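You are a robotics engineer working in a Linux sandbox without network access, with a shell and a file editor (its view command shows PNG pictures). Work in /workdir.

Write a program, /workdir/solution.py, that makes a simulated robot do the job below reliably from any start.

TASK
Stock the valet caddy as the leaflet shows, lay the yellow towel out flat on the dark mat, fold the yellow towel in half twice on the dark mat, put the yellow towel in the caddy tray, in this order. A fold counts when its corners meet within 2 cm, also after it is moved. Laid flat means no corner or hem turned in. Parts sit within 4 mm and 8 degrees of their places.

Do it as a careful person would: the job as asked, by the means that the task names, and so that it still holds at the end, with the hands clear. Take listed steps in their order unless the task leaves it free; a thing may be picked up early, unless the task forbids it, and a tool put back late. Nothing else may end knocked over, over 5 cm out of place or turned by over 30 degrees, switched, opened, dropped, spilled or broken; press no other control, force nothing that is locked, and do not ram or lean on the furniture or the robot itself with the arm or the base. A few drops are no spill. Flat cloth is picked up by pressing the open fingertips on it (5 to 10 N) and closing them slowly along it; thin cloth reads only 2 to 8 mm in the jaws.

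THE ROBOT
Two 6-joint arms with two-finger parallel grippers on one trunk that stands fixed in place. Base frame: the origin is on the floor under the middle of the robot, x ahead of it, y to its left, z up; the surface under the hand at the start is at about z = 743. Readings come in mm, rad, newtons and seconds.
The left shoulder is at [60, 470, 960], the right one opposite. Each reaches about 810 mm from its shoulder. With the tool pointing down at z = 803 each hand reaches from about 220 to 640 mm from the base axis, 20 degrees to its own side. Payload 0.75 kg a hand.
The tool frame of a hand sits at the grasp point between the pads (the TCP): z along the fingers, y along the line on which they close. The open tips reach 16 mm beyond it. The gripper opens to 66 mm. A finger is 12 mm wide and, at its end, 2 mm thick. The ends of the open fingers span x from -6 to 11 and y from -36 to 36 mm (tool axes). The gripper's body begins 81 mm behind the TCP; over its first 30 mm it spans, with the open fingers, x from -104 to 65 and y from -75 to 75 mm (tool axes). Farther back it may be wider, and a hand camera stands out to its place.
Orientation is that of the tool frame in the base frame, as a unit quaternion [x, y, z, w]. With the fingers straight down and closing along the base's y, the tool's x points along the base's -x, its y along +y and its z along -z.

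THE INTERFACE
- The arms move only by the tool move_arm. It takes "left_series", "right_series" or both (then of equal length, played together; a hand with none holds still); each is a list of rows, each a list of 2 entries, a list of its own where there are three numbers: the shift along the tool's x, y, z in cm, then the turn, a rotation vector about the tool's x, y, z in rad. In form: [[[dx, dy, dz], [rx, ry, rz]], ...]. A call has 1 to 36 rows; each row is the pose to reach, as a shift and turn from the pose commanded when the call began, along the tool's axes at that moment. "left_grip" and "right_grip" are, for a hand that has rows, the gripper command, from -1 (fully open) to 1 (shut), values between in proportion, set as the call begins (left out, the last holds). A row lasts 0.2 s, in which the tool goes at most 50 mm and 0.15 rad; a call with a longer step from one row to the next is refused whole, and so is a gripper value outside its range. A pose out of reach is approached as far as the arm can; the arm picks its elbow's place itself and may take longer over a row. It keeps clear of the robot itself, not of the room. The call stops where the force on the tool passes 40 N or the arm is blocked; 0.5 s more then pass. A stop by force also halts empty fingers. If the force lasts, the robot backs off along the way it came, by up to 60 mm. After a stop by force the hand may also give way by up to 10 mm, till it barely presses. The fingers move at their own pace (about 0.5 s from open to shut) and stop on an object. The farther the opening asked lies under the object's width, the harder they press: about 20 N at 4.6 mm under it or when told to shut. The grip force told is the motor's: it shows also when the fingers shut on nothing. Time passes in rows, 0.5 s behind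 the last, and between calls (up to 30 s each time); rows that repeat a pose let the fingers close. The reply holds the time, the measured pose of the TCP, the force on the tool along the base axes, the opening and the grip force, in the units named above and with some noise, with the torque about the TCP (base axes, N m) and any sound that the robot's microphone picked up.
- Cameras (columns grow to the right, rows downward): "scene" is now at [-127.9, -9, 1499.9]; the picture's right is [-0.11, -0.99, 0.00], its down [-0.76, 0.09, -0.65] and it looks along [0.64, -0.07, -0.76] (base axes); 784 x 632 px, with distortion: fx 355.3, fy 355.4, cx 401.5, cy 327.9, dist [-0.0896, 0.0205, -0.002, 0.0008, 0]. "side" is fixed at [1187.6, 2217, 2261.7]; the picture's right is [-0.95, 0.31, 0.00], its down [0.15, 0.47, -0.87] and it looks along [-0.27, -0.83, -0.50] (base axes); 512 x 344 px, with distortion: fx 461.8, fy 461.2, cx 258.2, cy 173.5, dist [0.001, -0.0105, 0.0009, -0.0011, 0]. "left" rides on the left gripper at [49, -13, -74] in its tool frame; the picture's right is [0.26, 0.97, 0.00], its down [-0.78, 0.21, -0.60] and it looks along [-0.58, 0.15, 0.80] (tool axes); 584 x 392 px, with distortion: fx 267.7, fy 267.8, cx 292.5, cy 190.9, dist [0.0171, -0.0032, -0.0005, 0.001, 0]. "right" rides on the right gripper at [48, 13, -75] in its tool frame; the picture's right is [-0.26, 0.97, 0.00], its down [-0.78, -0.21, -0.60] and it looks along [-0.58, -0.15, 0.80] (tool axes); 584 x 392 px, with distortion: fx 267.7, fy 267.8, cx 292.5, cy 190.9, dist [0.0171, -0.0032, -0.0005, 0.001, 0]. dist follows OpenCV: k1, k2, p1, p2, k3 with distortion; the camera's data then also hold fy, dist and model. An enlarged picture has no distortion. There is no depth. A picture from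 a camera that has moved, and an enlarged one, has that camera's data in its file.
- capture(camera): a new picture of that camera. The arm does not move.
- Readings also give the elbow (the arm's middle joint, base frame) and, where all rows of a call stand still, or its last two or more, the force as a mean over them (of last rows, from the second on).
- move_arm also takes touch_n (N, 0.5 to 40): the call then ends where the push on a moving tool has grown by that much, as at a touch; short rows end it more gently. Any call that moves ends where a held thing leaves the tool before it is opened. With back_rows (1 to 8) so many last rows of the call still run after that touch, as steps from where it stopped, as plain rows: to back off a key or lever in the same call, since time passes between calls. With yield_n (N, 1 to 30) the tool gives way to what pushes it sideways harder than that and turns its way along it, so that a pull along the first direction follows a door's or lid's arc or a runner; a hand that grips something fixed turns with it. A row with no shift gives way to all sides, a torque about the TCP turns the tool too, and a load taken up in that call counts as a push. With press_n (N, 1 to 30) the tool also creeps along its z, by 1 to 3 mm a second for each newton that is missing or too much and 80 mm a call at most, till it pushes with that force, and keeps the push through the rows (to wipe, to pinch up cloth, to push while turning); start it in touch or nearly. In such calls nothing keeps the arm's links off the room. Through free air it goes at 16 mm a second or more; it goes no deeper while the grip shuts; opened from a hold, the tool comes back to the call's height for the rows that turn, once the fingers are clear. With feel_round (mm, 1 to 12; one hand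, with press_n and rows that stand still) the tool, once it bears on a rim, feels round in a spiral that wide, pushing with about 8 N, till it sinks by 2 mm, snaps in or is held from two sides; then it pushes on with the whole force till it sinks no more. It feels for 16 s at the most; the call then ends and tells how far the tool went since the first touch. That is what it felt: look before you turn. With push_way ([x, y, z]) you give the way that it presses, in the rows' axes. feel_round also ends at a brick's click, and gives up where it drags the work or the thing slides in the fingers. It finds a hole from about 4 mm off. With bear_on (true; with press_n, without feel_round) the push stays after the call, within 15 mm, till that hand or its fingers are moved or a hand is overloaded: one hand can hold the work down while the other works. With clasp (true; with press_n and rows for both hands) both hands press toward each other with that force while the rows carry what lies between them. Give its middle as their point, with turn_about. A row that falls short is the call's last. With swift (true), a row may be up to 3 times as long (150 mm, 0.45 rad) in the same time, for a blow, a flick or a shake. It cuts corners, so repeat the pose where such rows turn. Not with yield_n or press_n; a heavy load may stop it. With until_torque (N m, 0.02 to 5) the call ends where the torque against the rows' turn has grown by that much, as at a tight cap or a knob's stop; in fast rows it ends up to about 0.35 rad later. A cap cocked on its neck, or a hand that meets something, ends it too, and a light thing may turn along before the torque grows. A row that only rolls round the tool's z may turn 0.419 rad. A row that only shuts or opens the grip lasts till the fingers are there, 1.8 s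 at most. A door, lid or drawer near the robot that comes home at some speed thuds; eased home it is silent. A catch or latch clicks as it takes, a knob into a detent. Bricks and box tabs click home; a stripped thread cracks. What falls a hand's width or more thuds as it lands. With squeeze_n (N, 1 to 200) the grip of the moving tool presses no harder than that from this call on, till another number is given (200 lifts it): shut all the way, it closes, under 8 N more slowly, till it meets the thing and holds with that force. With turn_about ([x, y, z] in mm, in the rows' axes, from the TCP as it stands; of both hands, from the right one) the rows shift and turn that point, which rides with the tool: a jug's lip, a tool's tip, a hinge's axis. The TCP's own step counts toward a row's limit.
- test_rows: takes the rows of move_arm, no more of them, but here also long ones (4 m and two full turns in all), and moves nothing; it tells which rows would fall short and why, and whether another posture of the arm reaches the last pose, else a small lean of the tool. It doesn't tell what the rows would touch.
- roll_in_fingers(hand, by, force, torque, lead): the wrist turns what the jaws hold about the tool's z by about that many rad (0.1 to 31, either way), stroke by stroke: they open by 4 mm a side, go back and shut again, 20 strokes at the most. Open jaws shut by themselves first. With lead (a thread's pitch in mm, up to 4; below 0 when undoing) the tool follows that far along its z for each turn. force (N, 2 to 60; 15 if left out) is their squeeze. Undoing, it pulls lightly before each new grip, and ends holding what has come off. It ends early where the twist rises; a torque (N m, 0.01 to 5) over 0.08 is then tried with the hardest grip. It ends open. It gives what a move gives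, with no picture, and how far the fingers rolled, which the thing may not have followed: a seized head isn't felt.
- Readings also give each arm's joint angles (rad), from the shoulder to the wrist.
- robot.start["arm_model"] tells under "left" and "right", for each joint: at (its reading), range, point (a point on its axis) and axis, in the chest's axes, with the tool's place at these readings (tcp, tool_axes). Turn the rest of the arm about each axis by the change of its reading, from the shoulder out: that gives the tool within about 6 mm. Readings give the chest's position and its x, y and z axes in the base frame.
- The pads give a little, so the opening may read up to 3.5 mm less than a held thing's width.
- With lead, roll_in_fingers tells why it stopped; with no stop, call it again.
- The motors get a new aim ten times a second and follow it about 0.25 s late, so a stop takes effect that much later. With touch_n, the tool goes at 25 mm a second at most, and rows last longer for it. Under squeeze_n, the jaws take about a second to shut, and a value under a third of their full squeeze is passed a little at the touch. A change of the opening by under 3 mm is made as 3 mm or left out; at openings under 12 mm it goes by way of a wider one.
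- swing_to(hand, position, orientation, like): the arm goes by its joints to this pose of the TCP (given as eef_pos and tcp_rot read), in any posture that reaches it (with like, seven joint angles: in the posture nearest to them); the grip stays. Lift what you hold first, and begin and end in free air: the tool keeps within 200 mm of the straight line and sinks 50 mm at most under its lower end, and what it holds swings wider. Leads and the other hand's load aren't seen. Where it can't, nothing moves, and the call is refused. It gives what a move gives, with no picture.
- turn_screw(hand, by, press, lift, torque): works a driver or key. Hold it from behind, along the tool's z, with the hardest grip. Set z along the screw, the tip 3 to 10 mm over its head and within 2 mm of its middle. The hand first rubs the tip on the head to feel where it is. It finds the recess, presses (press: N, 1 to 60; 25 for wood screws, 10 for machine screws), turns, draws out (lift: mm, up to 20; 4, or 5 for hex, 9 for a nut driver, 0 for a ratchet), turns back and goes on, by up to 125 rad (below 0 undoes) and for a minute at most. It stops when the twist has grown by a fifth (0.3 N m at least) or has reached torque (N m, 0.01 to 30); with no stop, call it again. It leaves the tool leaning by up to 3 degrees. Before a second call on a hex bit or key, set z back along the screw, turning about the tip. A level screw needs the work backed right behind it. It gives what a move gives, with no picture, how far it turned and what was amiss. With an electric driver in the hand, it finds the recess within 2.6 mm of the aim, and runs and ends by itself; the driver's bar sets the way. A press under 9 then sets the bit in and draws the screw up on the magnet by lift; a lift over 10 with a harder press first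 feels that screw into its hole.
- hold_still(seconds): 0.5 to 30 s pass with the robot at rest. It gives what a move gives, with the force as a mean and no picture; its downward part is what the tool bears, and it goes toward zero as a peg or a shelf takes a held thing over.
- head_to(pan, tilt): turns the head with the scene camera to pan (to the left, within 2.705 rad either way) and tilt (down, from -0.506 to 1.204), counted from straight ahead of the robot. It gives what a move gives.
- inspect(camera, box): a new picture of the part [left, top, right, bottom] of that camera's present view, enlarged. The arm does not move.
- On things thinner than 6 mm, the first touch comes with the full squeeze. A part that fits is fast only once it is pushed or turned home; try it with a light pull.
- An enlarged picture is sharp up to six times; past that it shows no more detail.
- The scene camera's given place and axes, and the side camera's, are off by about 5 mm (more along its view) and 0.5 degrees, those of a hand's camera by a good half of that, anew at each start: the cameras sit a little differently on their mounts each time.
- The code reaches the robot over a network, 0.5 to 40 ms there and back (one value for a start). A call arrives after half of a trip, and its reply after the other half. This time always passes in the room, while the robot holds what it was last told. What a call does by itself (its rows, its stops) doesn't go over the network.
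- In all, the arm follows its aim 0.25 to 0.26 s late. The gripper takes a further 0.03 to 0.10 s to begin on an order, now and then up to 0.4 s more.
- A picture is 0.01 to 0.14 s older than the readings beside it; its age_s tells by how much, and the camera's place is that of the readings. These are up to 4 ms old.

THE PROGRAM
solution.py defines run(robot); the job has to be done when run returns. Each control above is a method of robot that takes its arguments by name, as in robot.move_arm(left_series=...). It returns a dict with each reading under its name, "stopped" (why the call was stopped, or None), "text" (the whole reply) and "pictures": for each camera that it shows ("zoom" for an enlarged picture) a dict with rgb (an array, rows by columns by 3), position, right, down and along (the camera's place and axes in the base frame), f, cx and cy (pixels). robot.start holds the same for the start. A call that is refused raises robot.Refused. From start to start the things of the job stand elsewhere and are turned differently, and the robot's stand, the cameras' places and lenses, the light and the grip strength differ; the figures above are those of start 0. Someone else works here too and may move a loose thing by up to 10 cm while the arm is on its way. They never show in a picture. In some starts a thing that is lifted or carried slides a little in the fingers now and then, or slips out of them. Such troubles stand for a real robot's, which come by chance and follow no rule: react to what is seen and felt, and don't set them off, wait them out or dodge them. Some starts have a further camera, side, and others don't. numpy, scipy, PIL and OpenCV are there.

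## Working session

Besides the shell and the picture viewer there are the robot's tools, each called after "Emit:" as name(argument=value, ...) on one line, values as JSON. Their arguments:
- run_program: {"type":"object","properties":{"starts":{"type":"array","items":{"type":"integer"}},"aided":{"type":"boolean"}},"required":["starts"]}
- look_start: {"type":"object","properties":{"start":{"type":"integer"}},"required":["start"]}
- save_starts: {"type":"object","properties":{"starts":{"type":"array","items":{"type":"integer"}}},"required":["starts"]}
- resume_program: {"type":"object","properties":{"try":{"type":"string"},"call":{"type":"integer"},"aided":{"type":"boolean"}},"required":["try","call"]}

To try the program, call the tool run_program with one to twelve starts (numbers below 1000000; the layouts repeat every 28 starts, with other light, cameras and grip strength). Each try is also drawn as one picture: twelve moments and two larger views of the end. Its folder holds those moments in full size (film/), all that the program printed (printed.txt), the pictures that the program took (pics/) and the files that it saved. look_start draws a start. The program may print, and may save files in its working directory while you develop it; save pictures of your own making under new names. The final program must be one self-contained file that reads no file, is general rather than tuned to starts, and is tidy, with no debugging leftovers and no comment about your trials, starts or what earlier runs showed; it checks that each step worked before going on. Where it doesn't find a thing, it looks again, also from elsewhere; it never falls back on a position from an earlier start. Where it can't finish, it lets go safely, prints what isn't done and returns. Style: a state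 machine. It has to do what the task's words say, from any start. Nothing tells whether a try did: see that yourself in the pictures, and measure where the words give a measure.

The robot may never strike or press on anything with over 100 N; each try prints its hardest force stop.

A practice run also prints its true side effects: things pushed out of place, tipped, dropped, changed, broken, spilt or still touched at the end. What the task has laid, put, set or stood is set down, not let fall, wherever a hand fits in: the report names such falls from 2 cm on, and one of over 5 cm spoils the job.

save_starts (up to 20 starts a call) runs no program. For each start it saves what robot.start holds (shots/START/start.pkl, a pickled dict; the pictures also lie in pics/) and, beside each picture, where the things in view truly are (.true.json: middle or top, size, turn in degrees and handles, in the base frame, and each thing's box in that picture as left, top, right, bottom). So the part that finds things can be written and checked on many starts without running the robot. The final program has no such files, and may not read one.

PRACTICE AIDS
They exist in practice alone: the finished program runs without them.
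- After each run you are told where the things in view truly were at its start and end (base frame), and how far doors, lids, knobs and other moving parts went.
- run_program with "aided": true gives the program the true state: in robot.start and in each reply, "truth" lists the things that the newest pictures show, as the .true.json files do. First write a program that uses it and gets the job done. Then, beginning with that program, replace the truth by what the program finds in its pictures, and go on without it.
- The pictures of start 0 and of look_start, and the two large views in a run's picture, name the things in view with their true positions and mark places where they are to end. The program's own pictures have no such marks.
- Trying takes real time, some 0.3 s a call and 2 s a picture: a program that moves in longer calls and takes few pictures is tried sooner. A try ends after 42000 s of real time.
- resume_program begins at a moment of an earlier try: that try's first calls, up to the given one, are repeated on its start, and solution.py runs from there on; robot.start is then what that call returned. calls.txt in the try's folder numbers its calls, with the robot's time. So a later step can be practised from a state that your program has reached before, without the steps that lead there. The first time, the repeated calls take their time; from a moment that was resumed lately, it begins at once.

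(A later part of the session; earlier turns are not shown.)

```bash
cd /workdir && cat src/10_geometry.py src/80_stock.py
```

```text
# ---------------------------------------------------------------- geometry

def turned(vector):
    """The rotation matrix of a rotation vector."""
    return cv2.Rodrigues(np.asarray(vector, float))[0]


def turn_of(matrix):
    """The rotation vector of a rotation matrix."""
    return Rotation.from_matrix(matrix).as_rotvec()


def length(vector):
    return np.linalg.norm(vector, axis=-1)


def unit(vector):
    vector = np.asarray(vector, float)
    return vector / (length(vector)[..., None] + 1e-9)


def wrap(angle):
    return (angle + math.pi) % (2 * math.pi) - math.pi


def bearing(vector):
    return math.atan2(vector[1], vector[0])


def heading(angle):
    return np.stack([np.cos(angle), np.sin(angle)], -1)


def across(vector):
    """A plane vector turned a quarter turn to the left."""
    vector = np.asarray(vector, float)
    return np.stack([-vector[..., 1], vector[..., 0]], -1)


def at(xy, z):
    """Plane points raised to the height z."""
    xy = np.asarray(xy, float)[..., :2]
    return np.concatenate([xy, np.broadcast_to(z, xy.shape[:-1])[..., None]], -1)


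@dataclass
class Frame:
    """A position and heading on the bench."""
    origin: np.ndarray
    yaw: float

    def world(self, local):
        local = np.asarray(local, float)
        x = heading(self.yaw)
        return self.origin + local[..., :1] * x + local[..., 1:2] * across(x)

    def local(self, world):
        x = heading(self.yaw)
        offset = np.asarray(world, float)[..., :2] - self.origin
        return np.stack([offset @ x, offset @ across(x)], -1)


@dataclass
class Place:
    """A tool pose: the TCP, the heading the hand camera looks in when the fingers point
    down, and the lean of the fingers from the vertical (direction times angle)."""
    point: np.ndarray
    yaw: float
    lean: np.ndarray = field(default_factory=lambda: np.zeros(2))

    @property
    def axes(self):
        tilt = turned([self.lean[1], -self.lean[0], 0.0])
        return tilt @ turned(self.yaw * UP) @ np.diag([-1.0, 1.0, -1.0])

    @property
    def tip(self):
        return self.point + TIP * self.axes[:, 2]

    def world(self, local):
        return self.point + np.asarray(local, float) @ self.axes.T

    def local(self, world):
        return (np.asarray(world, float) - self.point) @ self.axes

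    def shifted(self, shift):
        return replace(self, point=self.point + shift)

    def at_height(self, z):
        return replace(self, point=at(self.point, z))

    def with_tip(self, tip):
        return self.shifted(tip - self.tip)

    def toward(self, other, share):
        return Place(self.point + share * (other.point - self.point),
                     self.yaw + share * (other.yaw - self.yaw),
                     self.lean + share * (other.lean - self.lean))


class View:
    """A picture with the place and lens of the camera that took it."""

    def __init__(self, picture):
        self.rgb = np.ascontiguousarray(picture["rgb"])
        self.origin = np.array(picture["position"], float)
        u, _, v = np.linalg.svd(np.array([picture["right"], picture["down"], picture["along"]]))
        self.axes = (u @ v).T
        self.lens = np.array([[picture["f"], 0, picture["cx"]],
                              [0, picture.get("fy", picture["f"]), picture["cy"]], [0, 0, 1.0]])
        self.distortion = np.array(picture.get("dist", np.zeros(5)), float)
        self.size = np.array(self.rgb.shape[1::-1])
        self.free = np.ones(self.rgb.shape[:2], bool)       # not hidden by the fingers

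    def project(self, points):
        local = (np.asarray(points, float) - self.origin) @ self.axes
        depth = np.maximum(local[..., 2], 1e-3)
        x, y = local[..., 0] / depth, local[..., 1] / depth
        square = np.minimum(x * x + y * y, 4.0)
        k1, k2, p1, p2, k3 = self.distortion
        gain = 1 + square * (k1 + square * (k2 + square * k3))
        x, y = np.clip(x, -9, 9), np.clip(y, -9, 9)
        u = x * gain + 2 * p1 * x * y + p2 * (square + 2 * x * x)
        v = y * gain + 2 * p2 * x * y + p1 * (square + 2 * y * y)
        return np.stack([u, v], -1) * self.lens.diagonal()[:2] + self.lens[:2, 2]

    def sight(self, pixels):
        """The directions of pixels in the camera's own axes."""
        pixels = np.asarray(pixels, float)
        flat = cv2.undistortPoints(pixels.reshape(-1, 1, 2), self.lens, self.distortion)
        return at(flat.reshape(pixels.shape), 1.0)

    def on_level(self, pixels, z):
        rays = self.sight(pixels) @ self.axes.T
        return self.origin + rays * ((z - self.origin[2]) / np.minimum(rays[..., 2:], -1e-3))

    def sample(self, image, points, outside=0.0):
        return pick(image, self.project(points), outside)

    def behind(self, bodies):
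        """A copy in which convex bodies, each given by points, hide a part of the picture."""
        hidden = np.zeros(self.free.shape, np.uint8)
        for points in bodies:
            pixels = self.project(points).clip(-5000, 5000).round().astype(np.int32)
            cv2.fillConvexPoly(hidden, cv2.convexHull(pixels), 1)
        view = copy.copy(self)
        view.free = self.free & ~grown(hidden, 0.02 * self.lens[0, 0])
        return view

    def sees(self, points):
        return self.sample(self.free.astype(np.float32), points) > 0.99


def pick(image, pixels, outside=0.0):
    """The values of an image at fractional pixels."""
    image = np.asarray(image, np.float32)
    flat = np.asarray(pixels, np.float32).reshape(-1, 2)
    count = len(flat)
    grid = np.resize(flat, (count // 1024 + 1, 1024, 2)) if count else np.zeros((1, 1, 2), np.float32)
    values = cv2.remap(image, grid, None, cv2.INTER_LINEAR, borderValue=(outside,) * 4)
    return values.reshape(-1, *image.shape[2:])[:count].reshape(pixels.shape[:-1] + image.shape[2:])


def blurred(image, sigma):
    return cv2.GaussianBlur(np.asarray(image, np.float32), (0, 0), sigma)


def disc(radius):
    return cv2.getStructuringElement(cv2.MORPH_ELLIPSE, (2 * int(radius) + 1,) * 2)


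def grown(mask, radius):
    return cv2.dilate(mask.astype(np.uint8), disc(radius)) > 0


def shrunk(mask, radius):
    return cv2.erode(mask.astype(np.uint8), disc(radius)) > 0


# ---------------------------------------------------------------- the job

class State(Enum):
    CALIBRATE = auto()
    READ_LEAFLET = auto()
    FIND_CADDY = auto()
    FIND_PARTS = auto()
    NEXT_PART = auto()
    HAND_OVER = auto()
    SEAT_PART = auto()
    CHECK_STOCK = auto()
    FIND_TOWEL = auto()
    DRAW_OUT = auto()
    DOUBLE = auto()
    TAKE_SECOND = auto()
    SPREAD = auto()
    DONE = auto()


class Stocking:
    """The states that find the bench's things and stock the caddy."""

    def __init__(self, robot):
        self.rig = Rig(robot)
        self.first_views = [View(picture) for name, picture in robot.start["pictures"].items() if name != "side"]
        self.failures = Counter()
        self.mat = self.caddy = self.layout = self.part = None
        self.feet = {}          # where the parts stand that are not yet in the caddy
        self.seated = []

    def standing(self, but=None):
        loose = [(part.shape, foot) for part, foot in self.feet.items() if part is not but]
        return loose + [(part.shape, self.seat_of(part)) for part in self.seated]

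    def seat_of(self, part):
        return at(self.caddy.world(self.layout[part]), HOLE_Z)

    def level_at(self, xy):
        return MAT_Z if np.all(np.abs(self.mat.local(xy)) < MAT_HALF) else BENCH_Z

    def looks(self, arm, targets, distance, turn=0):
        """Views down on some points; each further turn takes them from another side."""
        views = []
        for target in targets:
            places = arm.viewpoints(target, distance, HOVER_Z + 40)
            if places:
                self.rig.travel(arm, places[turn % len(places)], height=HOVER_Z + 40,
                                opening=FULL_OPENING, pause=2)
                views.append(self.rig.look(arm))
        return views

    def calibrate(self):
        rig, turn = self.rig, self.failures[State.CALIBRATE]
        mat = self.mat or rough_mat(self.first_views)
        middle = mat.origin if mat else rig.left.shoulder[:2] * [1, 0] + [400.0, 0.0]
        for arm in rig.arms:
            rig.rest(arm)
        shots = [shot for arm in rig.arms for shot in survey(rig, arm, middle, 1 - 0.06 * turn)]
        self.mat = rough_mat([view for _, view in shots])
        if self.mat is None:
            raise Trouble("the mat is not to be seen")
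        self.mat, misfit = calibrate(rig, self.mat, shots)
        trace('cal', self.mat.origin, self.mat.yaw * 1000, misfit)  # dev
        keep('cal', dict(mat=self.mat, L=(rig.left.offsets, rig.left.mount), R=(rig.right.offsets, rig.right.mount)))  # dev
        if misfit > 0.6:
            raise Trouble("the pictures of the mat do not agree")
        for arm in rig.arms:
            balance_white(arm, self.mat, [view for own, view in shots if own is arm])
        return State.READ_LEAFLET

    def read_leaflet(self):
        rig, arm, turn = self.rig, self.rig.right, self.failures[State.READ_LEAFLET]
        for sideways in (-200, -80, -320, 40, 160):
            target = at(self.mat.world([MAT_HALF[0] + 90, sideways - 30 * turn]), 850.0 - 20 * turn)
            place = arm.aimed(target, 400, 0.0, np.array([0.7 - 0.1 * turn, 0.0]))
            if not arm.reaches(place):
                continue
            rig.go({arm: place}, opening=FULL_OPENING, pause=2)
            view = rig.look(arm)
            keep('leaf', view)  # dev
            for corners in caddy_drawings(view)[:3]:
                close = rig.enlarge(arm, view, view.origin + 400 * view.sight(corners) @ view.axes.T, 8)
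                keep('leafz', close)  # dev
                for outline in caddy_drawings(close)[:2]:
                    self.layout = read_drawing(close, outline)
                    if self.layout:
                        trace('leaflet', sideways, [self.layout[part][0] for part in PARTS])  # dev
                        return State.FIND_CADDY
        raise Trouble("the leaflet could not be read")

    def refined_caddy(self, view, caddy, *covering):
        for part in self.seated:
            view = without(view, part.shape, at(caddy.world(self.layout[part]), HOLE_Z))
        return measure_caddy(view, caddy, [self.layout[part] for part in (*self.seated, *covering)])

    def locate_caddy(self, turn=0):
        arm, views = self.rig.right, []
        around = self.caddy.origin if self.caddy else self.mat.world([0.0, -2 * MAT_HALF[1]])
        for shift in ([0, 0], [0, -150], [120, 0], [-100, 0], [0, 150]):
            views += self.looks(arm, [at(around + shift, BLOCK_Z)], 420, turn)
            caddy, sure = find_caddy(views, around - 250, around + 250)
            trace('caddy', sure, caddy and caddy.origin)  # dev
            if sure > 0.45:
                for view in self.looks(arm, [at(caddy.world(BLOCK.mean(0)), BLOCK_Z)], 330, turn):
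                    views.append(view)
                    caddy = find_caddy([view], caddy.origin - 30, caddy.origin + 30)[0] or caddy
                    caddy = self.refined_caddy(view, caddy)
                    if caddy:
                        self.caddy = caddy
                        return view
        raise Trouble("the caddy is not to be seen")

    def find_caddy(self):
        self.locate_caddy(self.failures[State.FIND_CADDY])
        self.rig.rest(self.rig.right)
        return State.FIND_PARTS

    def find_parts(self):
        rig, turn = self.rig, sum(self.failures.values())
        wanted = [part for part in PARTS if part not in self.seated]
        low, high = self.mat.origin + WORK_AREA
        views = []
        for arm, rows, least in ((rig.left, (480, 330), 0.45), (rig.left, (180, 40), 0.4),
                                 (rig.right, (-100, -350), 0.3)):
            rig.rest(rig.other(arm))
            spots = [[-130, rows[1]], [-130, rows[0]], [20, rows[0]], [20, rows[1]]]
            views += self.looks(arm, at(self.mat.world(spots), 800.0), 360, turn)
            found = find_parts(views, wanted, low, high)
            keep('items', views)  # dev
            trace('parts', *[(part.colour, xy, sure) for part, (xy, sure) in found.items()])  # dev
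            self.feet = {part: at(xy, self.level_at(xy)) for part, (xy, sure) in found.items() if sure > least}
            if len(self.feet) == len(wanted):
                return State.NEXT_PART
        raise Trouble("not all parts are to be seen")

    def next_part(self):
        if not self.feet:
            return State.CHECK_STOCK
        middle = self.handover_spot()
        self.part = min(self.feet, key=lambda part: (part.shape is STICK, length(self.feet[part] - middle)))
        near = length(self.feet[self.part][:2] - self.rig.right.shoulder[:2]) < 570
        return State.SEAT_PART if near else State.HAND_OVER

    def handover_spot(self, part=None):
        """A free spot on the mat, as near to both shoulders as may be."""
        spots = self.mat.world(plan_grid(30 - MAT_HALF, MAT_HALF - 29, 10.0).reshape(-1, 2))
        cost = np.max([length(spots - arm.shoulder[:2]) for arm in self.rig.arms], 0)
        cost += 2 * np.maximum(DECK_X + 110 - spots[:, 0], 0)
        for _, foot in self.standing(but=part) if part else []:
            cost += 3 * np.maximum(90 - length(spots - foot[:2]), 0)
        return at(spots[cost.argmin()], MAT_Z)

    def hand_over(self):
        rig, part = self.rig, self.part
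        standing = self.standing(but=part)
        rig.rest(rig.right)
        pick_up(rig, rig.left, part, self.feet[part], grips(part), standing)
        self.feet[part] = set_down(rig, rig.left, self.handover_spot(part), standing)
        return State.SEAT_PART

    def seat_part(self):
        rig, arm, part = self.rig, self.rig.right, self.part
        rig.rest(rig.left)
        standing = self.standing(but=part)
        load = best_grip(rig, arm, grips(part), self.seat_of(part), standing)[0]
        pick_up(rig, arm, part, self.feet[part], [load], standing)
        yaw = best_grip(rig, arm, [arm.load], self.seat_of(part), standing)[1].yaw
        carry(rig, arm, at(self.seat_of(part), BLOCK_Z + 30), yaw, standing)
        for attempt in range(3):
            view = check_load(rig, arm, play=3.0 if attempt else 1.2)
            view = without(view, part.shape, arm.place.world(arm.load.foot))
            caddy = self.refined_caddy(view, self.caddy, part)
            if caddy is None:
                raise Trouble("the caddy is not where it was")
            trace('  caddy moved', caddy.origin - self.caddy.origin, (caddy.yaw - self.caddy.yaw) * 1000)  # dev
            self.caddy = caddy
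            nudge = 1.5 * (attempt > 0) * heading(2.4 * (attempt + 2 * self.failures[State.SEAT_PART]))
            if sink_into(rig, arm, self.seat_of(part)[:2] + nudge, yaw):
                release(rig, arm)
                report(part)  # dev
                del self.feet[part]
                self.seated.append(part)
                return State.NEXT_PART if self.in_its_hole(rig.look(arm), part) else State.CHECK_STOCK
            rig.go({arm: arm.load.place(at(self.seat_of(part), BLOCK_Z + 25), yaw)}, speed=50, pause=2)
        raise Trouble(f"the {part.name} does not go into its hole")

    def in_its_hole(self, view, part):
        seat = self.seat_of(part)
        sure = find_parts([view], [part], seat[:2] - 6, seat[:2] + 6, HOLE_Z)[part][1]
        trace('  seated', part.colour, sure)  # dev
        return sure > 0.35

    def check_stock(self):
        doubtful = list(self.seated)
        for turn in range(4):
            view = self.locate_caddy(turn)
            keep('stock', view, caddy=self.caddy)  # dev
            doubtful = [part for part in doubtful if not self.in_its_hole(view, part)]
            if not doubtful:
                break
        self.rig.rest(self.rig.right)
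        self.seated = [part for part in self.seated if part not in doubtful]
        if doubtful:
            raise Trouble(f"the {doubtful[0].name} does not stand in its hole")
        return State.FIND_TOWEL if len(self.seated) == len(PARTS) else State.FIND_PARTS

    def let_go(self):
        """Stands a held part on the mat and raises both hands."""
        for arm in self.rig.arms:
            if arm.load and abs(arm.width - 2 * arm.load.shape.radius) > 7:
                arm.load = None
            if arm.load:
                self.feet[self.part] = set_down(self.rig, arm, self.handover_spot(self.part),
                                                self.standing(but=self.part))
```

```bash
cd /workdir && cat exp/cm.py exp/s3.py exp/s4.py exp/res.py dev/hooks.py dev/b.sh dev/mkres.py dev/vmix.py; cd dev && python3 vmix.py 26 0 4 380 p_hang jaws
```

```text
Dev.jaws=True
X=np.array([1.,0]); Y=ALONG_Y
def box_of(o):
    c,(w,h),a=cv2.minAreaRect(o.border.astype(np.float32)); a=math.radians(a)
    if abs(wrap(2*a))>math.pi/2: w,h,a=h,w,a+math.pi/2
    return Frame(np.array(c),wrap(2*a)/2),np.array([w,h])
def place_at(arm,p,axis,level,yaw0,least=0.):
    return min(pinch_places(arm,p,axis,level,least,2*PINCH_GAP),key=lambda q:abs(q.yaw-yaw0))
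def tilted(place,way,angle): return replace(place,lean=place.lean+angle*np.asarray(way)).with_tip(place.tip)
def view(rig,arm,p,tag):
    o=glance(rig,arm,np.array(p,float)); towel(tag); return o
def box_of(o):
    c,(w,h),a=cv2.minAreaRect(o.border.astype(np.float32)); a=math.radians(a)
    if abs(wrap(2*a))>math.pi/2: w,h,a=h,w,a+math.pi/2
    return Frame(np.array(c),wrap(2*a)/2),np.array([w,h])
def place_at(arm,p,axis,level,yaw0):
    return min(pinch_places(arm,p,axis,level,0,2*PINCH_GAP),key=lambda q:abs(q.yaw-yaw0))
def main(robot):
    job=resumed(robot,Job); rig=job.rig; L,R=rig.arms; OP=48.; S=318.
    X=np.array([1.,0]); Y=ALONG_Y
    o=scan(rig,rig.arms,np.array([390.,5])); ks=sorted(o.corners()[:2],key=lambda k:-k.point[1])
    for arm,k in zip(rig.arms,ks):
        hem,side=sorted(k.ways,key=lambda w:-abs(w[1]))
        pinch(rig,arm,min(pinch_places(arm,k.point+14*side,hem,CLOTH_Z,0,OP),key=lambda q:abs(q.yaw)),OP)
    drop=S-14; top=MAT_Z+drop+15; w=span(rig)-6; end=np.array([245+drop,0.]); start=end-[drop+35,0]
    mid=(L.place.tip+R.place.tip)/2; ln={a:np.array([0.6,0]) for a in rig.arms}
    lead(rig,abreast(rig,[at(mid[:2]-[90,0],top-90),at(start+[60,0],top)],w),{L:0.,R:0.},leans=ln); w=stretch(rig,S)
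    lead(rig,abreast(rig,[at(start,top)],w),pause=3,leans=ln); towel('hang'); scene(job.mat,'p_hang',900.,(200,300,160))
    lead(rig,abreast(rig,laying(start,end,drop),w),speed=110); towel('laid'); trace(L.place.tip,R.place.tip)
    let_lie(rig,{L:Y,R:-Y}); o=scan(rig,rig.arms,np.array([400.,0])); towel('flat'); F,sz=box_of(o); trace('box',F.origin,F.yaw,sz,o.area); save_job(job)
    # fold 1
    for arm in rig.arms: pinch(rig,arm,place_at(arm,F.world([0,arm.side*(sz[1]/2-22)]),heading(F.yaw),CLOTH_Z,-arm.side*1.57),OP)
    drop=sz[0]/2-OP/2; top=MAT_Z+drop+15; w=span(rig)-2; mid=(L.place.tip+R.place.tip)/2
    start=np.array([290.,0]); end=start+[drop+30,0]
    lead(rig,abreast(rig,[at(mid[:2],top),at(start,top)],w),pause=3,speed=100); towel('hangf1'); scene(job.mat,'p_hang',830.,(200,250,100))
    lead(rig,abreast(rig,laying(start,end,drop),w),speed=90); towel('laid')
    let_lie(rig,{L:X,R:X}); o=scan(rig,rig.arms,np.array([400.,0])); towel('fold1'); F,sz=box_of(o); trace('box',F.origin,F.yaw,sz,o.area)
    # fold 2
    rig.rest(L); pinch(rig,R,place_at(R,F.origin,across(heading(F.yaw)),CLOTH_Z+3,0.),48.)
    drop=sz[1]/2-24; top=MAT_Z+drop+35; start=F.origin+[0,50]; end=start-[0,drop+30]
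    lead(rig,{R:[at(F.origin,top),at(start,top)]},pause=3,speed=100); towel('hangf2'); scene(job.mat,'p_hang',830.,(200,250,100))
    lead(rig,{R:laying(start,end,drop)},speed=90); towel('laid')
    let_lie(rig,{R:-Y}); o=scan(rig,rig.arms,F.origin); towel('fold2'); F,sz=box_of(o); trace('box',F.origin,F.yaw,sz,o.area)
run=guarded(main)
def main(robot):
    job=resumed(robot,Job); rig=job.rig; L,R=rig.arms; rig.rest(L)
    F=Frame(np.array([380.9,-11.1]),0.02)
    e=np.array([385.,-170.]); n=Y
    pl=tilted(min(pinch_places(R,e,n,CLOTH_Z),key=lambda q:abs(q.yaw)),n,0.07)
    pinch(rig,R,pl,sweep=24*n); towel('pinched')
    lead(rig,{R:[at(e+70*n,MAT_Z+70)]},speed=80,pause=2); towel('lift'); jaws(rig,R); scene(job.mat,'p_hang',800.,(150,200,80))
    lead(rig,{R:[at(e+160*n,MAT_Z+110),at(e+240*n,MAT_Z+80),at(e+285*n,MAT_Z+30)]},speed=80,pause=2,leans={R:-0.5*n}); towel('over'); jaws(rig,R); scene(job.mat,'p_hang',800.,(150,200,80))
    rig.stay([R],3,opening=20.); jaws(rig,R); rig.go({R:R.place.shifted(at(40*n,40.))},speed=60)
    view(rig,R,[385,70],'fold2')
run=guarded(main)

import base64 as _b
_RES=_pickle.loads(_b.b64decode(b'gASVOgsAAAAAAABdlH2UKIwDa2V5lIwWbnVtcHkuX2NvcmUubXVsdGlhcnJheZSMDF9yZWNvbnN0cnVjdJSTlIwFbnVtcHmUjAduZGFycmF5lJOUSwCFlEMBYpSHlFKUKEsBSwaFlGgGjAVkdHlwZZSTlIwCZjiUiYiHlFKUKEsDjAE8lE5OTkr/////Sv////9LAHSUYolDMAAAAAAAcHVAMzMzMzPTV0AAAAAAACaRQM3MzMzMXHRAzczMzMxkfcCamZmZmW+QQJR0lGKMBXN0YXJ0lH2UKIwJYXJtX21vZGVslH2UKIwEbGVmdJR9lCiMAmF0lF2UKEc/5pMg2ZRbbEc/vtSAH3UQTUcAAAAAAAAAAEc/9rsv7FbV0Ec/VvAGjbi6x0c/+dyR0U47zUc/5oNmUW2w3mWMBXJhbmdllF2UKF2UKEfACG9EkSmIkEdACG9EkSmIkGVdlChHv/0K0D2alUJHP/OMNMGorFxlXZQoRwAAAAAAAAAARwAAAAAAAAAAZV2UKEc/od+5OJtSAEdACNqASWZ7X2VdlChHwAhvRJEpiJBHQAhvRJEpiJBlXZQoR7/9UlRgqmTDR0ABl8b70nPWZV2UKEfACG9EkSmIkEdACG9EkSmIkGVljAVwb2ludJRdlChdlChHQE4AAAAAAABHQH1gAAAAAABHwEgMzMzMzM1lXZQoR0BOAAAAAAAAR0B9YAAAAAAARwAAAAAAAAAAZV2UKEdATgAAAAAAAEdAfWAAAAAAAEcAAAAAAAAAAGVdlChHQGCMzMzMzM1HQHmEzMzMzM1HQHIrMzMzMzNlXZQoR0BxyZmZmZmaR0BxazMzMzMzR0ByiZmZmZmaZV2UKEdAdozMzMzMzUdAarzMzMzMzUdAcrmZmZmZmmVdlChHQHZ2ZmZmZmZHQGrczMzMzM1HQGhZmZmZmZplZYwEYXhpc5RdlChdlChHAAAAAAAAAABHAAAAAAAAAABHv/AAAAAAAABlXZQoRz/kvt+kP+XJRz/oXWOIZZSvRwAAAAAAAAAAZV2UKEcAAAAAAAAAAEcAAAAAAAAAAEcAAAAAAAAAAGVdlChHP+S+36Q/5clHP+hdY4hllK9HAAAAAAAAAABlXZQoR7/oWhysCDEnRz/kvGp++dsjR7+eaa1Cw8nvZV2UKEc/5L+xW1c+q0c/6FyR0U47zUe/WJN0vGp++mVdlChHP4qfvnbItDlHv4LXcxj8UEhHP+//Lkjopx5lZYwGc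2xpZGVzlF2UKImJiYmJiYlljAN0Y3CUXZQoR0B2YzMzMzMzR0Bq9mZmZmZmR0BY+ZmZmZmaZYwJdG9vbF9heGVzlF2UKF2UKEe/7/8uSOinHkc/UGJN0vGp/Ec/iTC+De0ojWVdlChHP1OpKjBVMmFHP/AAAAAAAABHP4LXcxj8UEhlXZQoR7+JML4N7SiNRz+C13MY/FBIR7/v/y5I6KceZWV1jAVyaWdodJR9lChoHV2UKEc/ZtsN2C/XXke/sdPtUn5SFUcAAAAAAAAAAEc/+7XSSeRPoEe/XKwIMSbpeUc/99Kyv9tMwkc/ZXaJyhi9ZmVoH12UKF2UKEfACG9EkSmIkEdACG9EkSmIkGVdlChHv/0K0D2alUJHP/OMNMGorFxlXZQoRwAAAAAAAAAARwAAAAAAAAAAZV2UKEc/od+5OJtSAEdACNqASWZ7X2VdlChHwAhvRJEpiJBHQAhvRJEpiJBlXZQoR7/9UlRgqmTDR0ABl8b70nPWZV2UKEfACG9EkSmIkEdACG9EkSmIkGVlaChdlChdlChHQE4AAAAAAABHwH1gAAAAAABHwEgAAAAAAABlXZQoR0BOAAAAAAAAR8B9YAAAAAAARwAAAAAAAAAAZV2UKEdATgAAAAAAAEfAfWAAAAAAAEcAAAAAAAAAAGVdlChHQFigAAAAAABHwH1eZmZmZmZHQHL2ZmZmZmZlXZQoR0BymzMzMzMzR8B9VMzMzMzNR0Bx0ZmZmZmaZV2UKEdAeNTMzMzMzUfAfVGZmZmZmkdAcUAAAAAAAGVdlChHQHjEzMzMzM1HwH1TMzMzMzNHQGVpmZmZmZplZWgxXZQoXZQoRwAAAAAAAAAARwAAAAAAAAAARz/wAAAAAAAAZV2UKEe/ZvAGjbi6x0c/8AAAAAAAAEcAAAAAAAAAAGVdlChHAAAAAAAAAABHAAAAAAAAAABHAAAAAAAAAABlXZQoR79m8AaNuLrHRz/wAAAAAAAARwAAAAAAAAAAZV2UKEc/792X9itq6Ec/ZvAGjbi6x0e/t2X9itq59WVdlChHv2fBvaURnOBHP/AAAAAAAABHv1vaURnOB19lXZQoR7+D3Zf2K2roR79b2lEZzgdfR7/wAAAAAAAAZWVoOl2UKImJiYmJiYllaDxdlChHQHi2ZmZmZmZHwH1WZmZmZmZHQFMTMzMzMzNlaD5dlChdlChHv/AAAAAAAABHPzo24uscQy1HP4I6Kcd5prVlXZQoRz86NuLrHEMtRz/wAAAAAAAAR79b2lEZzgdfZV2UKEe/gjopx3mmtUe/W9pRGc4HX0e/8AAAAAAAAGVldXWMDmNoZXN0IHBvc2l0aW9ulF2UKEeAAAAAAAAAAEcAAAAAAAAAAEdAjf8zMzMzM2V1jARhcm1zlF2UKH2UKIwHb2Zmc2V0c5RoBWgISwCFlGgKh5RSlChLAUsGhZRoD4wCZjiUiYiHlFKUKEsDaBNOTk5K/////0r/////SwB0lGKJQzBUJoFVMnWKv3yAZpC3pkm/nqy6NVmCUj8za7Db+CacP5lZc7IREpO/WkzTOp//ZD+UdJRijAVtb3VudJRoBWgISwCFlGgKh5RSlChLAUsGhZRocIlDMNIlvsX/NvA/fi4nr9N10T/RqklvyHjzPxLcEHRn4W2/UQxJJ8ozg7+7dSxdR5Mev5R0lGKMA2xhZ5RoBWgISwCFlGgKh5RSlChLAUsGhZRoD4wCZjiUiYiHlFKUKEsDaBNOTk5K/////0r/////SwB0lGKJQzD6fmq8dJNoP3sUrkfheoQ/+n5qvHSTeL/6fmq8dJNoP/yp8dJNYmA//Knx0k1icD+UdJRijAVnYWluc5RoBWgISwCFlGgKh5RSlChLAUsDhZRocIlDGAAAAAAAAPA/zCI+AStu8D/kZufit7TwP5R0lGJ1fZQoaGloBWgISwCFlGgKh5RSlChLAUsGhZRocIlDMEuunDimcok/tiH68xsoUz9HRKGXQTF0v5AFoBmS9Z+/KmQw6oppi79pNyxqdO2sP5R0lGJodGgFaAhLAIWUaAqHlFKUKEsBSwaFlGhwiUMw2/3shAaXBkAz0bErogDov1K8zSbMfvW/qu3FC/6haj8zL/O8wzE1v1s9yIk/hEg/lHSUYmh7aAVoCEsAhZRoCoeUUpQoSwFLBoWUaIKJQzD6fmq8dJNov0fVCb9TQ5+//Knx0k1igD8amyHDZRtovzvfT42XboK//Knx0k1icL+UdJRiaIZoBWgISwCFlGgKh5RSlChLAUsDhZRocIlDGAAAAAAAAPA/jqHpDlY48D+Wt79R91DwP5R0lGJ1ZYwDbWF0lGgFaAhLAIWUaAqHlFKUKEsBSwKFlGhwiUMQ9Kns4btAeEAengHm2Z8kwJR0l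GJoA4wGc2NhbGFylJOUaBJDCAVW0kzXaGA/lIaUUpSGlIwFY2FkZHmUaAVoCEsAhZRoCoeUUpQoSwFLAoWUaHCJQxAeIFfmonx4QFiakyKEM3rAlHSUYmiuaBJDCHRmimWDpvq/lIaUUpSGlIwEY2FsbJRNJwKMBG5hbWWUjA4wMjVfc3RhcnQzOjU1MZR1YS4='))
def resumed(robot,cls):
    s=robot.start; d=min(_RES,key=lambda d:length(d['key']-np.r_[s['left_eef_pos'],s['right_eef_pos']]))
    robot.start={**s,**d['start'],'pictures':{n:robot.capture(camera=n)['pictures'][n] for n in ('left','right')}}
    job=cls(robot); Dev.first=d['call']; job.resume_name=d['name']; trace('RESUMED',d['name'])
    for a,c in zip(job.rig.arms,d['arms']): a.offsets,a.mount,a.gains=c['offsets'],c['mount'],c['gains']
    job.mat=Frame(*d['mat']); job.caddy=Frame(*d['caddy']); save_job(job)
    return job
# ---- development hooks
import pickle as _pickle, time as _time, os as _os, traceback as _tb
class Dev:
    cur=None; first=0
    def __init__(s,robot):
        s._r=robot; s.start=robot.start; s.Refused=robot.Refused; s.n=0; s.t=robot.start.get('time',0); s.t0=_time.time()
        s.f=open('log.txt','w'); s.T={}; s.calls=open('calls.pkl','wb'); Dev.cur=s; s._note('start',{},robot.start); s.k=0; s.pics=[]
        _os.makedirs('dbg',exist_ok=True)
    def _note(s,name,kw,r):
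        for t in r.get('truth') or []: s.T[t['name']]=t
        s.t=r.get('time',s.t)
        _pickle.dump((s.n,name,kw,{k:v for k,v in r.items() if k!='pictures'}),s.calls); s.calls.flush()
    def __getattr__(s,name):
        def call(**kw):
            s.n+=1; r=getattr(s._r,name)(**kw); s._note(name,kw,r)
            extra=[l for l in r['text'].split('\n') if any(w in l for w in ('stopped','reach','sound','heard','left the','slip','thud','click')) and 'as much as was asked' not in l]
            if extra and name!='test_rows': trace('   !',name,' | '.join(extra)[:260])
            return r
        return call
def _fmt(a):
    if isinstance(a,np.ndarray): return str(np.round(a.astype(float),1 if np.abs(a).max(initial=0)>5 else 2).tolist()).replace(' ','')
    if isinstance(a,(float,np.floating)): return '%.2f'%a
    if isinstance(a,(list,tuple)): return '['+','.join(_fmt(x) for x in a)+']'
    return str(a)
def trace(*a):
    s=Dev.cur; print(f'[{s.n+Dev.first} {s.t:.0f}s {_time.time()-s.t0:.0f}r]',*[_fmt(x) for x in a],file=s.f,flush=True)
def keep(tag,obj=None,**kw):
    """saves views (as png + pickle) or other objects"""
    s=Dev.cur; s.k+=1; base=f'dbg/{s.k:03d}_{tag}'
    def pack(o):
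        if isinstance(o,View):
            d=dict(o.__dict__); d['rgb']=cv2.imencode('.png',o.rgb)[1]; d['free']=cv2.imencode('.png',o.free.astype(np.uint8))[1]
            return ('View',{k:v for k,v in d.items() if k in('rgb','free','origin','axes','lens','distortion','size','joints','eye')})
        if isinstance(o,(Frame,Place)): return (type(o).__name__,dict(o.__dict__))
        if isinstance(o,Arm): return o.name
        if isinstance(o,(list,tuple)): return [pack(x) for x in o]
        if isinstance(o,dict): return {pack(k):pack(x) for k,x in o.items()}
        return o
    _pickle.dump(dict(obj=pack(obj),truth=dict(s.T),n=s.n,**pack(kw)),open(base+'.pkl','wb'))
def refresh_truth():
    s=Dev.cur; s.capture(camera='scene'); return s.T
def snap(tag,c,h):
    """scene zoom for my own eyes"""
    s=Dev.cur; v=View(s.start['pictures']['scene']) if 'scene' in s.start['pictures'] else getattr(s,'_sv',None) if '_sv' in s.__dict__ else None
    if v is None: v=s._sv=View(s.capture(camera='scene')['pictures']['scene'])
    P=np.array([[c[0]+a*h[0],c[1]+b*h[1],c[2]+e*h[2]] for a in (-1,1) for b in (-1,1) for e in (-1,1)])
    uv=v.project(P); lo=np.maximum(uv.min(0),0); hi=np.minimum(uv.max(0),[783,631])
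    z=View(s.inspect(camera='scene',box=[int(lo[0]),int(lo[1]),int(hi[0]),int(hi[1])])['pictures']['zoom']); keep(tag,z); return z
def guarded(fn):
    def run(robot):
        d=Dev(robot)
        try: fn(d)
        except Exception: trace('CRASH',_tb.format_exc()[-900:]); print('CRASH',_tb.format_exc()[-200:])
        trace('end')
    return run
def report(part):
    if not Dev.cur.T: return
    T=refresh_truth(); t=T['valet caddy']; F=Frame(np.array(t['centre'][:2]),math.radians(t['yaw']))
    trace('RESULT',part.colour,F.local(T[part.name]['centre']),T[part.name]['centre'][2],T[part.name]['tilt'],t['centre'])
def towel(tag=''):
    T=refresh_truth(); t=T['yellow towel']; c=np.array(t['own_corners'])
    trace('TOWEL',tag,c,'open',t['lies_open'],'top',t['top_z'],{k:v for k,v in t.items() if k not in('name','centre','corners','top_z','own_corners','lies_open','box')})
    return c
def save_job(job,name='job'):
    rig=job.rig
    d=dict(start={k:v for k,v in Dev.cur.start.items() if k!='pictures'},arms=[dict(offsets=a.offsets,mount=a.mount,lag=a.lag,gains=a.gains) for a in rig.arms],
           mat=(job.mat.origin,job.mat.yaw),caddy=(job.caddy.origin,job.caddy.yaw) if job.caddy else None,n=Dev.cur.n,first=Dev.first)
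    _pickle.dump(d,open(name+'.pkl','wb')); trace('SAVED',name)
def scene(mat,tag,z=800.,h=(260,330,80)): return snap(tag,at(mat.origin+[0,40],z),h)
def jaws(rig,arm,tag='jaws'):
    if not Dev.jaws: return
    u,w=(292+(35 if arm.name=='left' else -35)*0,150)
    z=rig._true_view(arm,Dev.cur.inspect(camera=arm.name,box=[u-110,w-100,u+110,w+120])['pictures']['zoom']); keep(tag,z)
Dev.jaws=False
#!/bin/bash
# b.sh exp1 exp2 ... : concatenates experiments and builds
cd /workdir; rm -f /tmp/exp.py; for f in "$@"; do cat exp/$f.py >> /tmp/exp.py; done; python3 dev/build.py /tmp/exp.py
"""mkres.py run:call ... -> exp/res.py, the calibration that resumed experiments need"""
from lib import *
import base64
out=[]
for a in sys.argv[1:]:
    run,call=a.split(':'); r='/workdir/runs/'+run; d=pickle.load(open(r+'/job.pkl','rb'))
    off=d.get('first',0)
    rep=[c[3] for c in calls(r) if c[0]+off<=int(call) and 'left_eef_pos' in c[3]][-1]
    st={k:d['start'][k] for k in ('arm_model','chest position')}
    out.append(dict(key=np.r_[rep['left_eef_pos'],rep['right_eef_pos']],start=st,arms=d['arms'],mat=d['mat'],caddy=d['caddy'],call=int(call),name=a))
open('/workdir/exp/res.py','w').write('''
import base64 as _b
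_RES=_pickle.loads(_b.b64decode(%r))
def resumed(robot,cls):
    s=robot.start; d=min(_RES,key=lambda d:length(d['key']-np.r_[s['left_eef_pos'],s['right_eef_pos']]))
    robot.start={**s,**d['start'],'pictures':{n:robot.capture(camera=n)['pictures'][n] for n in ('left','right')}}
    job=cls(robot); Dev.first=d['call']; job.resume_name=d['name']; trace('RESUMED',d['name'])
    for a,c in zip(job.rig.arms,d['arms']): a.offsets,a.mount,a.gains=c['offsets'],c['mount'],c['gains']
    job.mat=Frame(*d['mat']); job.caddy=Frame(*d['caddy']); save_job(job)
    return job
'''%base64.b64encode(pickle.dumps(out)))
from vout import *
n=int(sys.argv[1]); skip=int(sys.argv[2]); cols=int(sys.argv[3]); sz=int(sys.argv[4]); ims=[];lab=[]
for r in runs(n):
    for k in kept(r,'scan')[skip:]: ims.append(draw(k['obj'],k['around'],k['truth'] if 'yellow towel' in k['truth'] else None,n=440)[0]); lab.append(str(k['n']))
    for t in sys.argv[5:]:
        for k in kept(r,t): ims.append(k['obj'].rgb); lab.append(t+str(k['n']))
grid(ims,cols,'/workdir/view/a.png',size=(sz,sz),labels=lab)
```

View /workdir/view/a.png

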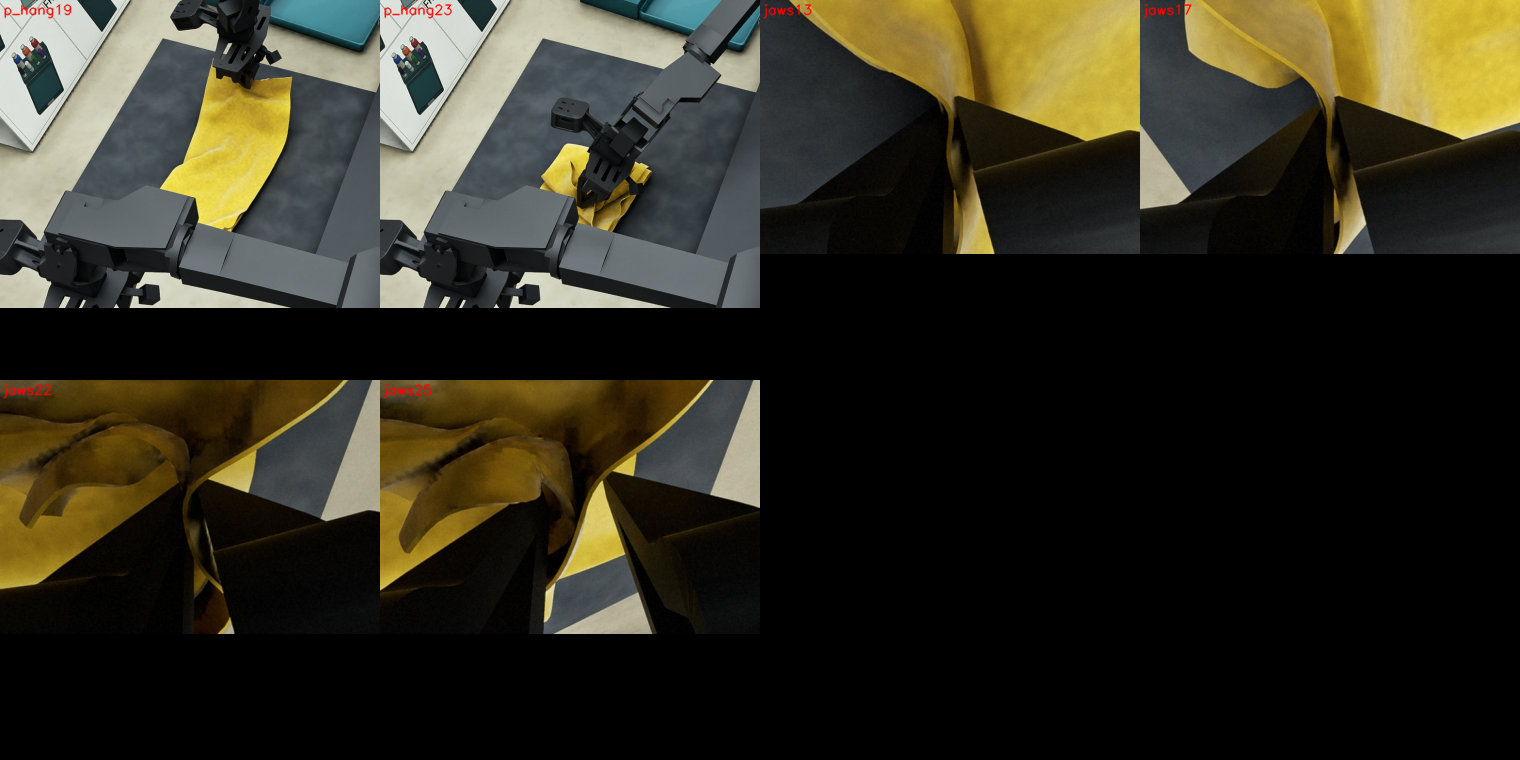

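```bash
cd /workdir && grep -E "TOWEL|box|pinched" runs/025_start3/log.txt | cut -c1-230; grep -E "TOWEL|pinched" runs/026_start3/log.txt | cut -c1-230; sed -n 1,60p dev/vout.py; sed -n 1,60p src/40_kit.py
```

```text
[486 737s 38r]   pinched [-0.17,-4.75,1.09] 4.60
[494 750s 89r]   pinched [-4.2,7.9,0.9] 1.90
[500 758s 130r] TOWEL hang [[215.0,135.0,1064.0],[211.0,-136.0,1080.0],[178.0,-150.0,770.0],[190.0,149.0,797.0]] open 0.14 top 1080.00 {}
[504 764s 155r] TOWEL laid [[553.0,136.0,754.0],[555.0,-134.0,767.0],[253.0,-159.0,744.0],[269.0,140.0,744.0]] open 0.91 top 770.00 {}
[522 804s 204r] TOWEL flat [[551.0,156.0,744.0],[565.0,-138.0,756.0],[253.0,-159.0,744.0],[269.0,140.0,744.0]] open 0.93 top 768.00 {}
[522 804s 204r] box [405.2,5.6] 0.05 [321.8,319.1] 95840.00
[529 825s 244r]   pinched [1.36,-2.76,0.57] 2.40
[537 839s 290r]   pinched [4.53,2.75,0.94] 2.20
[540 844s 310r] TOWEL hangf1 [[330.0,138.0,744.0],[297.0,-163.0,760.0],[282.0,-165.0,755.0],[284.0,134.0,777.0]] open 0.16 top 911.00 {}
[543 848s 329r] TOWEL laid [[339.0,139.0,744.0],[310.0,-168.0,744.0],[307.0,-165.0,745.0],[333.0,139.0,764.0]] open 0.43 top 769.00 {}
[551 862s 352r] TOWEL fold1 [[339.0,139.0,744.0],[310.0,-168.0,744.0],[305.0,-165.0,744.0],[331.0,139.0,764.0]] open 0.45 top 768.00 {}
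[551 862s 352r] box [380.9,-11.1] 0.02 [163.2,320.0] 47456.00
[559 884s 404r]   pinched [5.1,3.2,-1.8] 2.70
[562 889s 420r] TOWEL hangf2 [[382.0,118.0,747.0],[405.0,-94.0,744.0],[318.0,-4.0,765.0],[355.0,41.0,766.0]] open 0.18 top 926.00 {}
[565 893s 436r] TOWEL laid [[404.0,99.0,748.0],[405.0,-94.0,744.0],[326.0,-38.0,744.0],[361.0,6.0,753.0]] open 0.24 top 783.00 {}
[570 898s 447r] TOWEL fold2 [[404.0,100.0,747.0],[405.0,-94.0,744.0],[326.0,-38.0,744.0],[361.0,7.0,751.0]] open 0.26 top 787.00 {}
[570 898s 447r] box [381.8,-25.3] 0.07 [154.8,246.4] 26513.00
[562 882s 40r]   pinched [3.3,22.3,0.9] 6.20
[565 883s 46r] TOWEL pinched [[339.0,139.0,744.0],[332.0,-164.0,744.0],[315.0,-159.0,768.0],[330.0,138.0,764.0]] open 0.42 top 783.00 {}
[567 885s 54r] TOWEL lift [[339.0,139.0,744.0],[350.0,-140.0,798.0],[315.0,-136.0,821.0],[330.0,137.0,764.0]] open 0.39 top 839.00 {}
[572 891s 87r] TOWEL over [[339.0,139.0,744.0],[349.0,73.0,774.0],[324.0,160.0,777.0],[329.0,141.0,759.0]] open 0.22 top 803.00 {}
from lib import *
def ortho(views,low,n,z=744.5):
    g=at(plan_grid(low,low+n,1.0),z); tot=np.zeros(g.shape); W=np.zeros(g.shape[:2])
    for v in views:
        r=g-v.origin; st=-unit(r)[...,2]; w=v.sees(g)*(st>0.6)*(400*st/length(r))**12
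        tot+=w[...,None]*v.sample(v.rgb,g); W+=w
    return (tot/(W[...,None]+1e-30)).astype(np.uint8)
def draw(views,around,tr=None,n=520,marks=True):
    o=Outline(views,np.array(around,float)); 
    c=(o.border.min(0)+o.border.max(0))/2 if len(o.border) else np.array(around[:2],float)
    low=np.round(c)-n//2; im=np.ascontiguousarray(ortho(views,low,n)[::-1,::-1])
    px=lambda p:(int(round(n-1-(p[1]-low[1]))),int(round(n-1-(p[0]-low[0]))))
    if marks and len(o.border):
        for p in o.border[::4]: cv2.circle(im,px(p),0,(255,0,0),-1)
        for k in o.corners()[:6]:
            for w,r in zip(k.ways,k.runs): cv2.line(im,px(k.point),px(k.point+w*20),(0,0,255),1)
            cv2.putText(im,'%.1f'%k.flaw,px(k.point-k.inward*22+[-5,12]),0,0.5,(0,255,255),1,cv2.LINE_AA)
    if tr is not None:
        for i,p in enumerate(tr['yellow towel']['own_corners']): cv2.circle(im,px(p),4,(255,0,255),1); cv2.putText(im,'%d:%d'%(i,p[2]-743),px(np.array(p)+[8,-8,0]),0,0.4,(255,255,255),1,cv2.LINE_AA)
    return im,o
if __name__=='__main__':
    n=int(sys.argv[1]); cols=int(sys.argv[2]); sz=int(sys.argv[3]); sel=sys.argv[4].split(',') if len(sys.argv)>4 and sys.argv[4]!='all' else None; which=list(map(int,sys.argv[5].split(','))) if len(sys.argv)>5 else None
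    ims=[];lab=[]
    for r in runs(n):
        s=r.split('start')[-1]
        if sel and s not in sel: continue
        ks=kept(r,'scan')
        for i,k in enumerate(ks):
            if which and i not in which and i-len(ks) not in which: continue
            im,o=draw(k['obj'],k['around'],k['truth'] if 'yellow towel' in k['truth'] else None); ims.append(im); lab.append(f"{s} #{i} n{k['n']} v{len(k['obj'])} a{o.area/SIDE**2:.2f}")
    grid(ims,cols,'/workdir/view/a.png',size=(sz,sz),labels=lab)
# ---------------------------------------------------------------- seeing the kit

@dataclass(frozen=True)
class Shape:
    """A turned part: its size, and the height above its foot at which it is gripped."""
    height: float
    radius: float
    top_radius: float
    shoulder: float
    cap: float
    grip: float


BOTTLE = Shape(height=120.0, radius=21.0, top_radius=12.3, shoulder=88.0, cap=16.0, grip=76.0)
STICK = Shape(height=85.0, radius=12.0, top_radius=12.0, shoulder=85.0, cap=0.0, grip=65.0)


@dataclass(frozen=True)
class Part:
    name: str
    shape: Shape
    colour: str


PARTS = [Part("glass cleaner bottle", BOTTLE, "blue"), Part("wax bottle", BOTTLE, "orange"),
         Part("wheel cleaner bottle", BOTTLE, "red"), Part("touch-up paint stick", STICK, "black"),
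         Part("lacquer stick", STICK, "white"), Part("door seal stick", STICK, "green"),
         Part("lock oil stick", STICK, "purple")]
# Hue and its tolerance in degrees, and the least saturation.
HUES = {"red": (0, 11, 0.5), "orange": (22, 10, 0.55), "yellow": (47, 14, 0.36), "green": (127, 28, 0.25),
        "teal": (188, 14, 0.25), "blue": (220, 14, 0.5), "purple": (270, 22, 0.22)}

# The caddy in its own frame: a block with holes, and the tray toward -y.
BLOCK_Z, HOLE_Z, TRAY_Z = 780.0, 748.0, 744.0
BLOCK = np.array([[-102.0, 42.0], [102.0, 42.0], [102.0, 161.0], [-102.0, 161.0]])
TRAY_MIDDLE, TRAY_HALF = np.array([0.0, -59.0]), 96.0
HOLES = {BOTTLE: np.array([[x, 126.5] for x in (-68.0, 0.0, 68.0)]),
         STICK: np.array([[x, 67.5] for x in (-76.5, -25.5, 25.5, 76.5)])}
HOLE_PLAY = 2.0


def ramp(value, low, high):
    return np.clip((value - low) / (high - low), 0, 1)


def likeness(rgb, colour):
    """How much each pixel looks like a colour, from 0 to 1."""
    hue, saturation, value = cv2.split(cv2.cvtColor(blurred(rgb, 0.8) / 255, cv2.COLOR_RGB2HSV))
    light = np.percentile(value, 85)
    if colour == "white":
        return ramp(saturation, 0.13, 0.07) * ramp(value, 0.85 * light, 1.12 * light)
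    if colour == "black":
        around = cv2.morphologyEx(value, cv2.MORPH_CLOSE, np.ones((45, 45)))
        return ramp(value / (around + 0.02), 0.8, 0.55) * ramp(saturation * value, 0.1, 0.06)
    middle, tolerance, least = HUES[colour]
    return (ramp(np.abs((hue - middle + 180) % 360 - 180), 1.2 * tolerance, 0.8 * tolerance)
            * ramp(saturation, 0.85 * least, 1.15 * least) * ramp(value, 0.08, 0.16))


def plan_grid(low, high, step):
```

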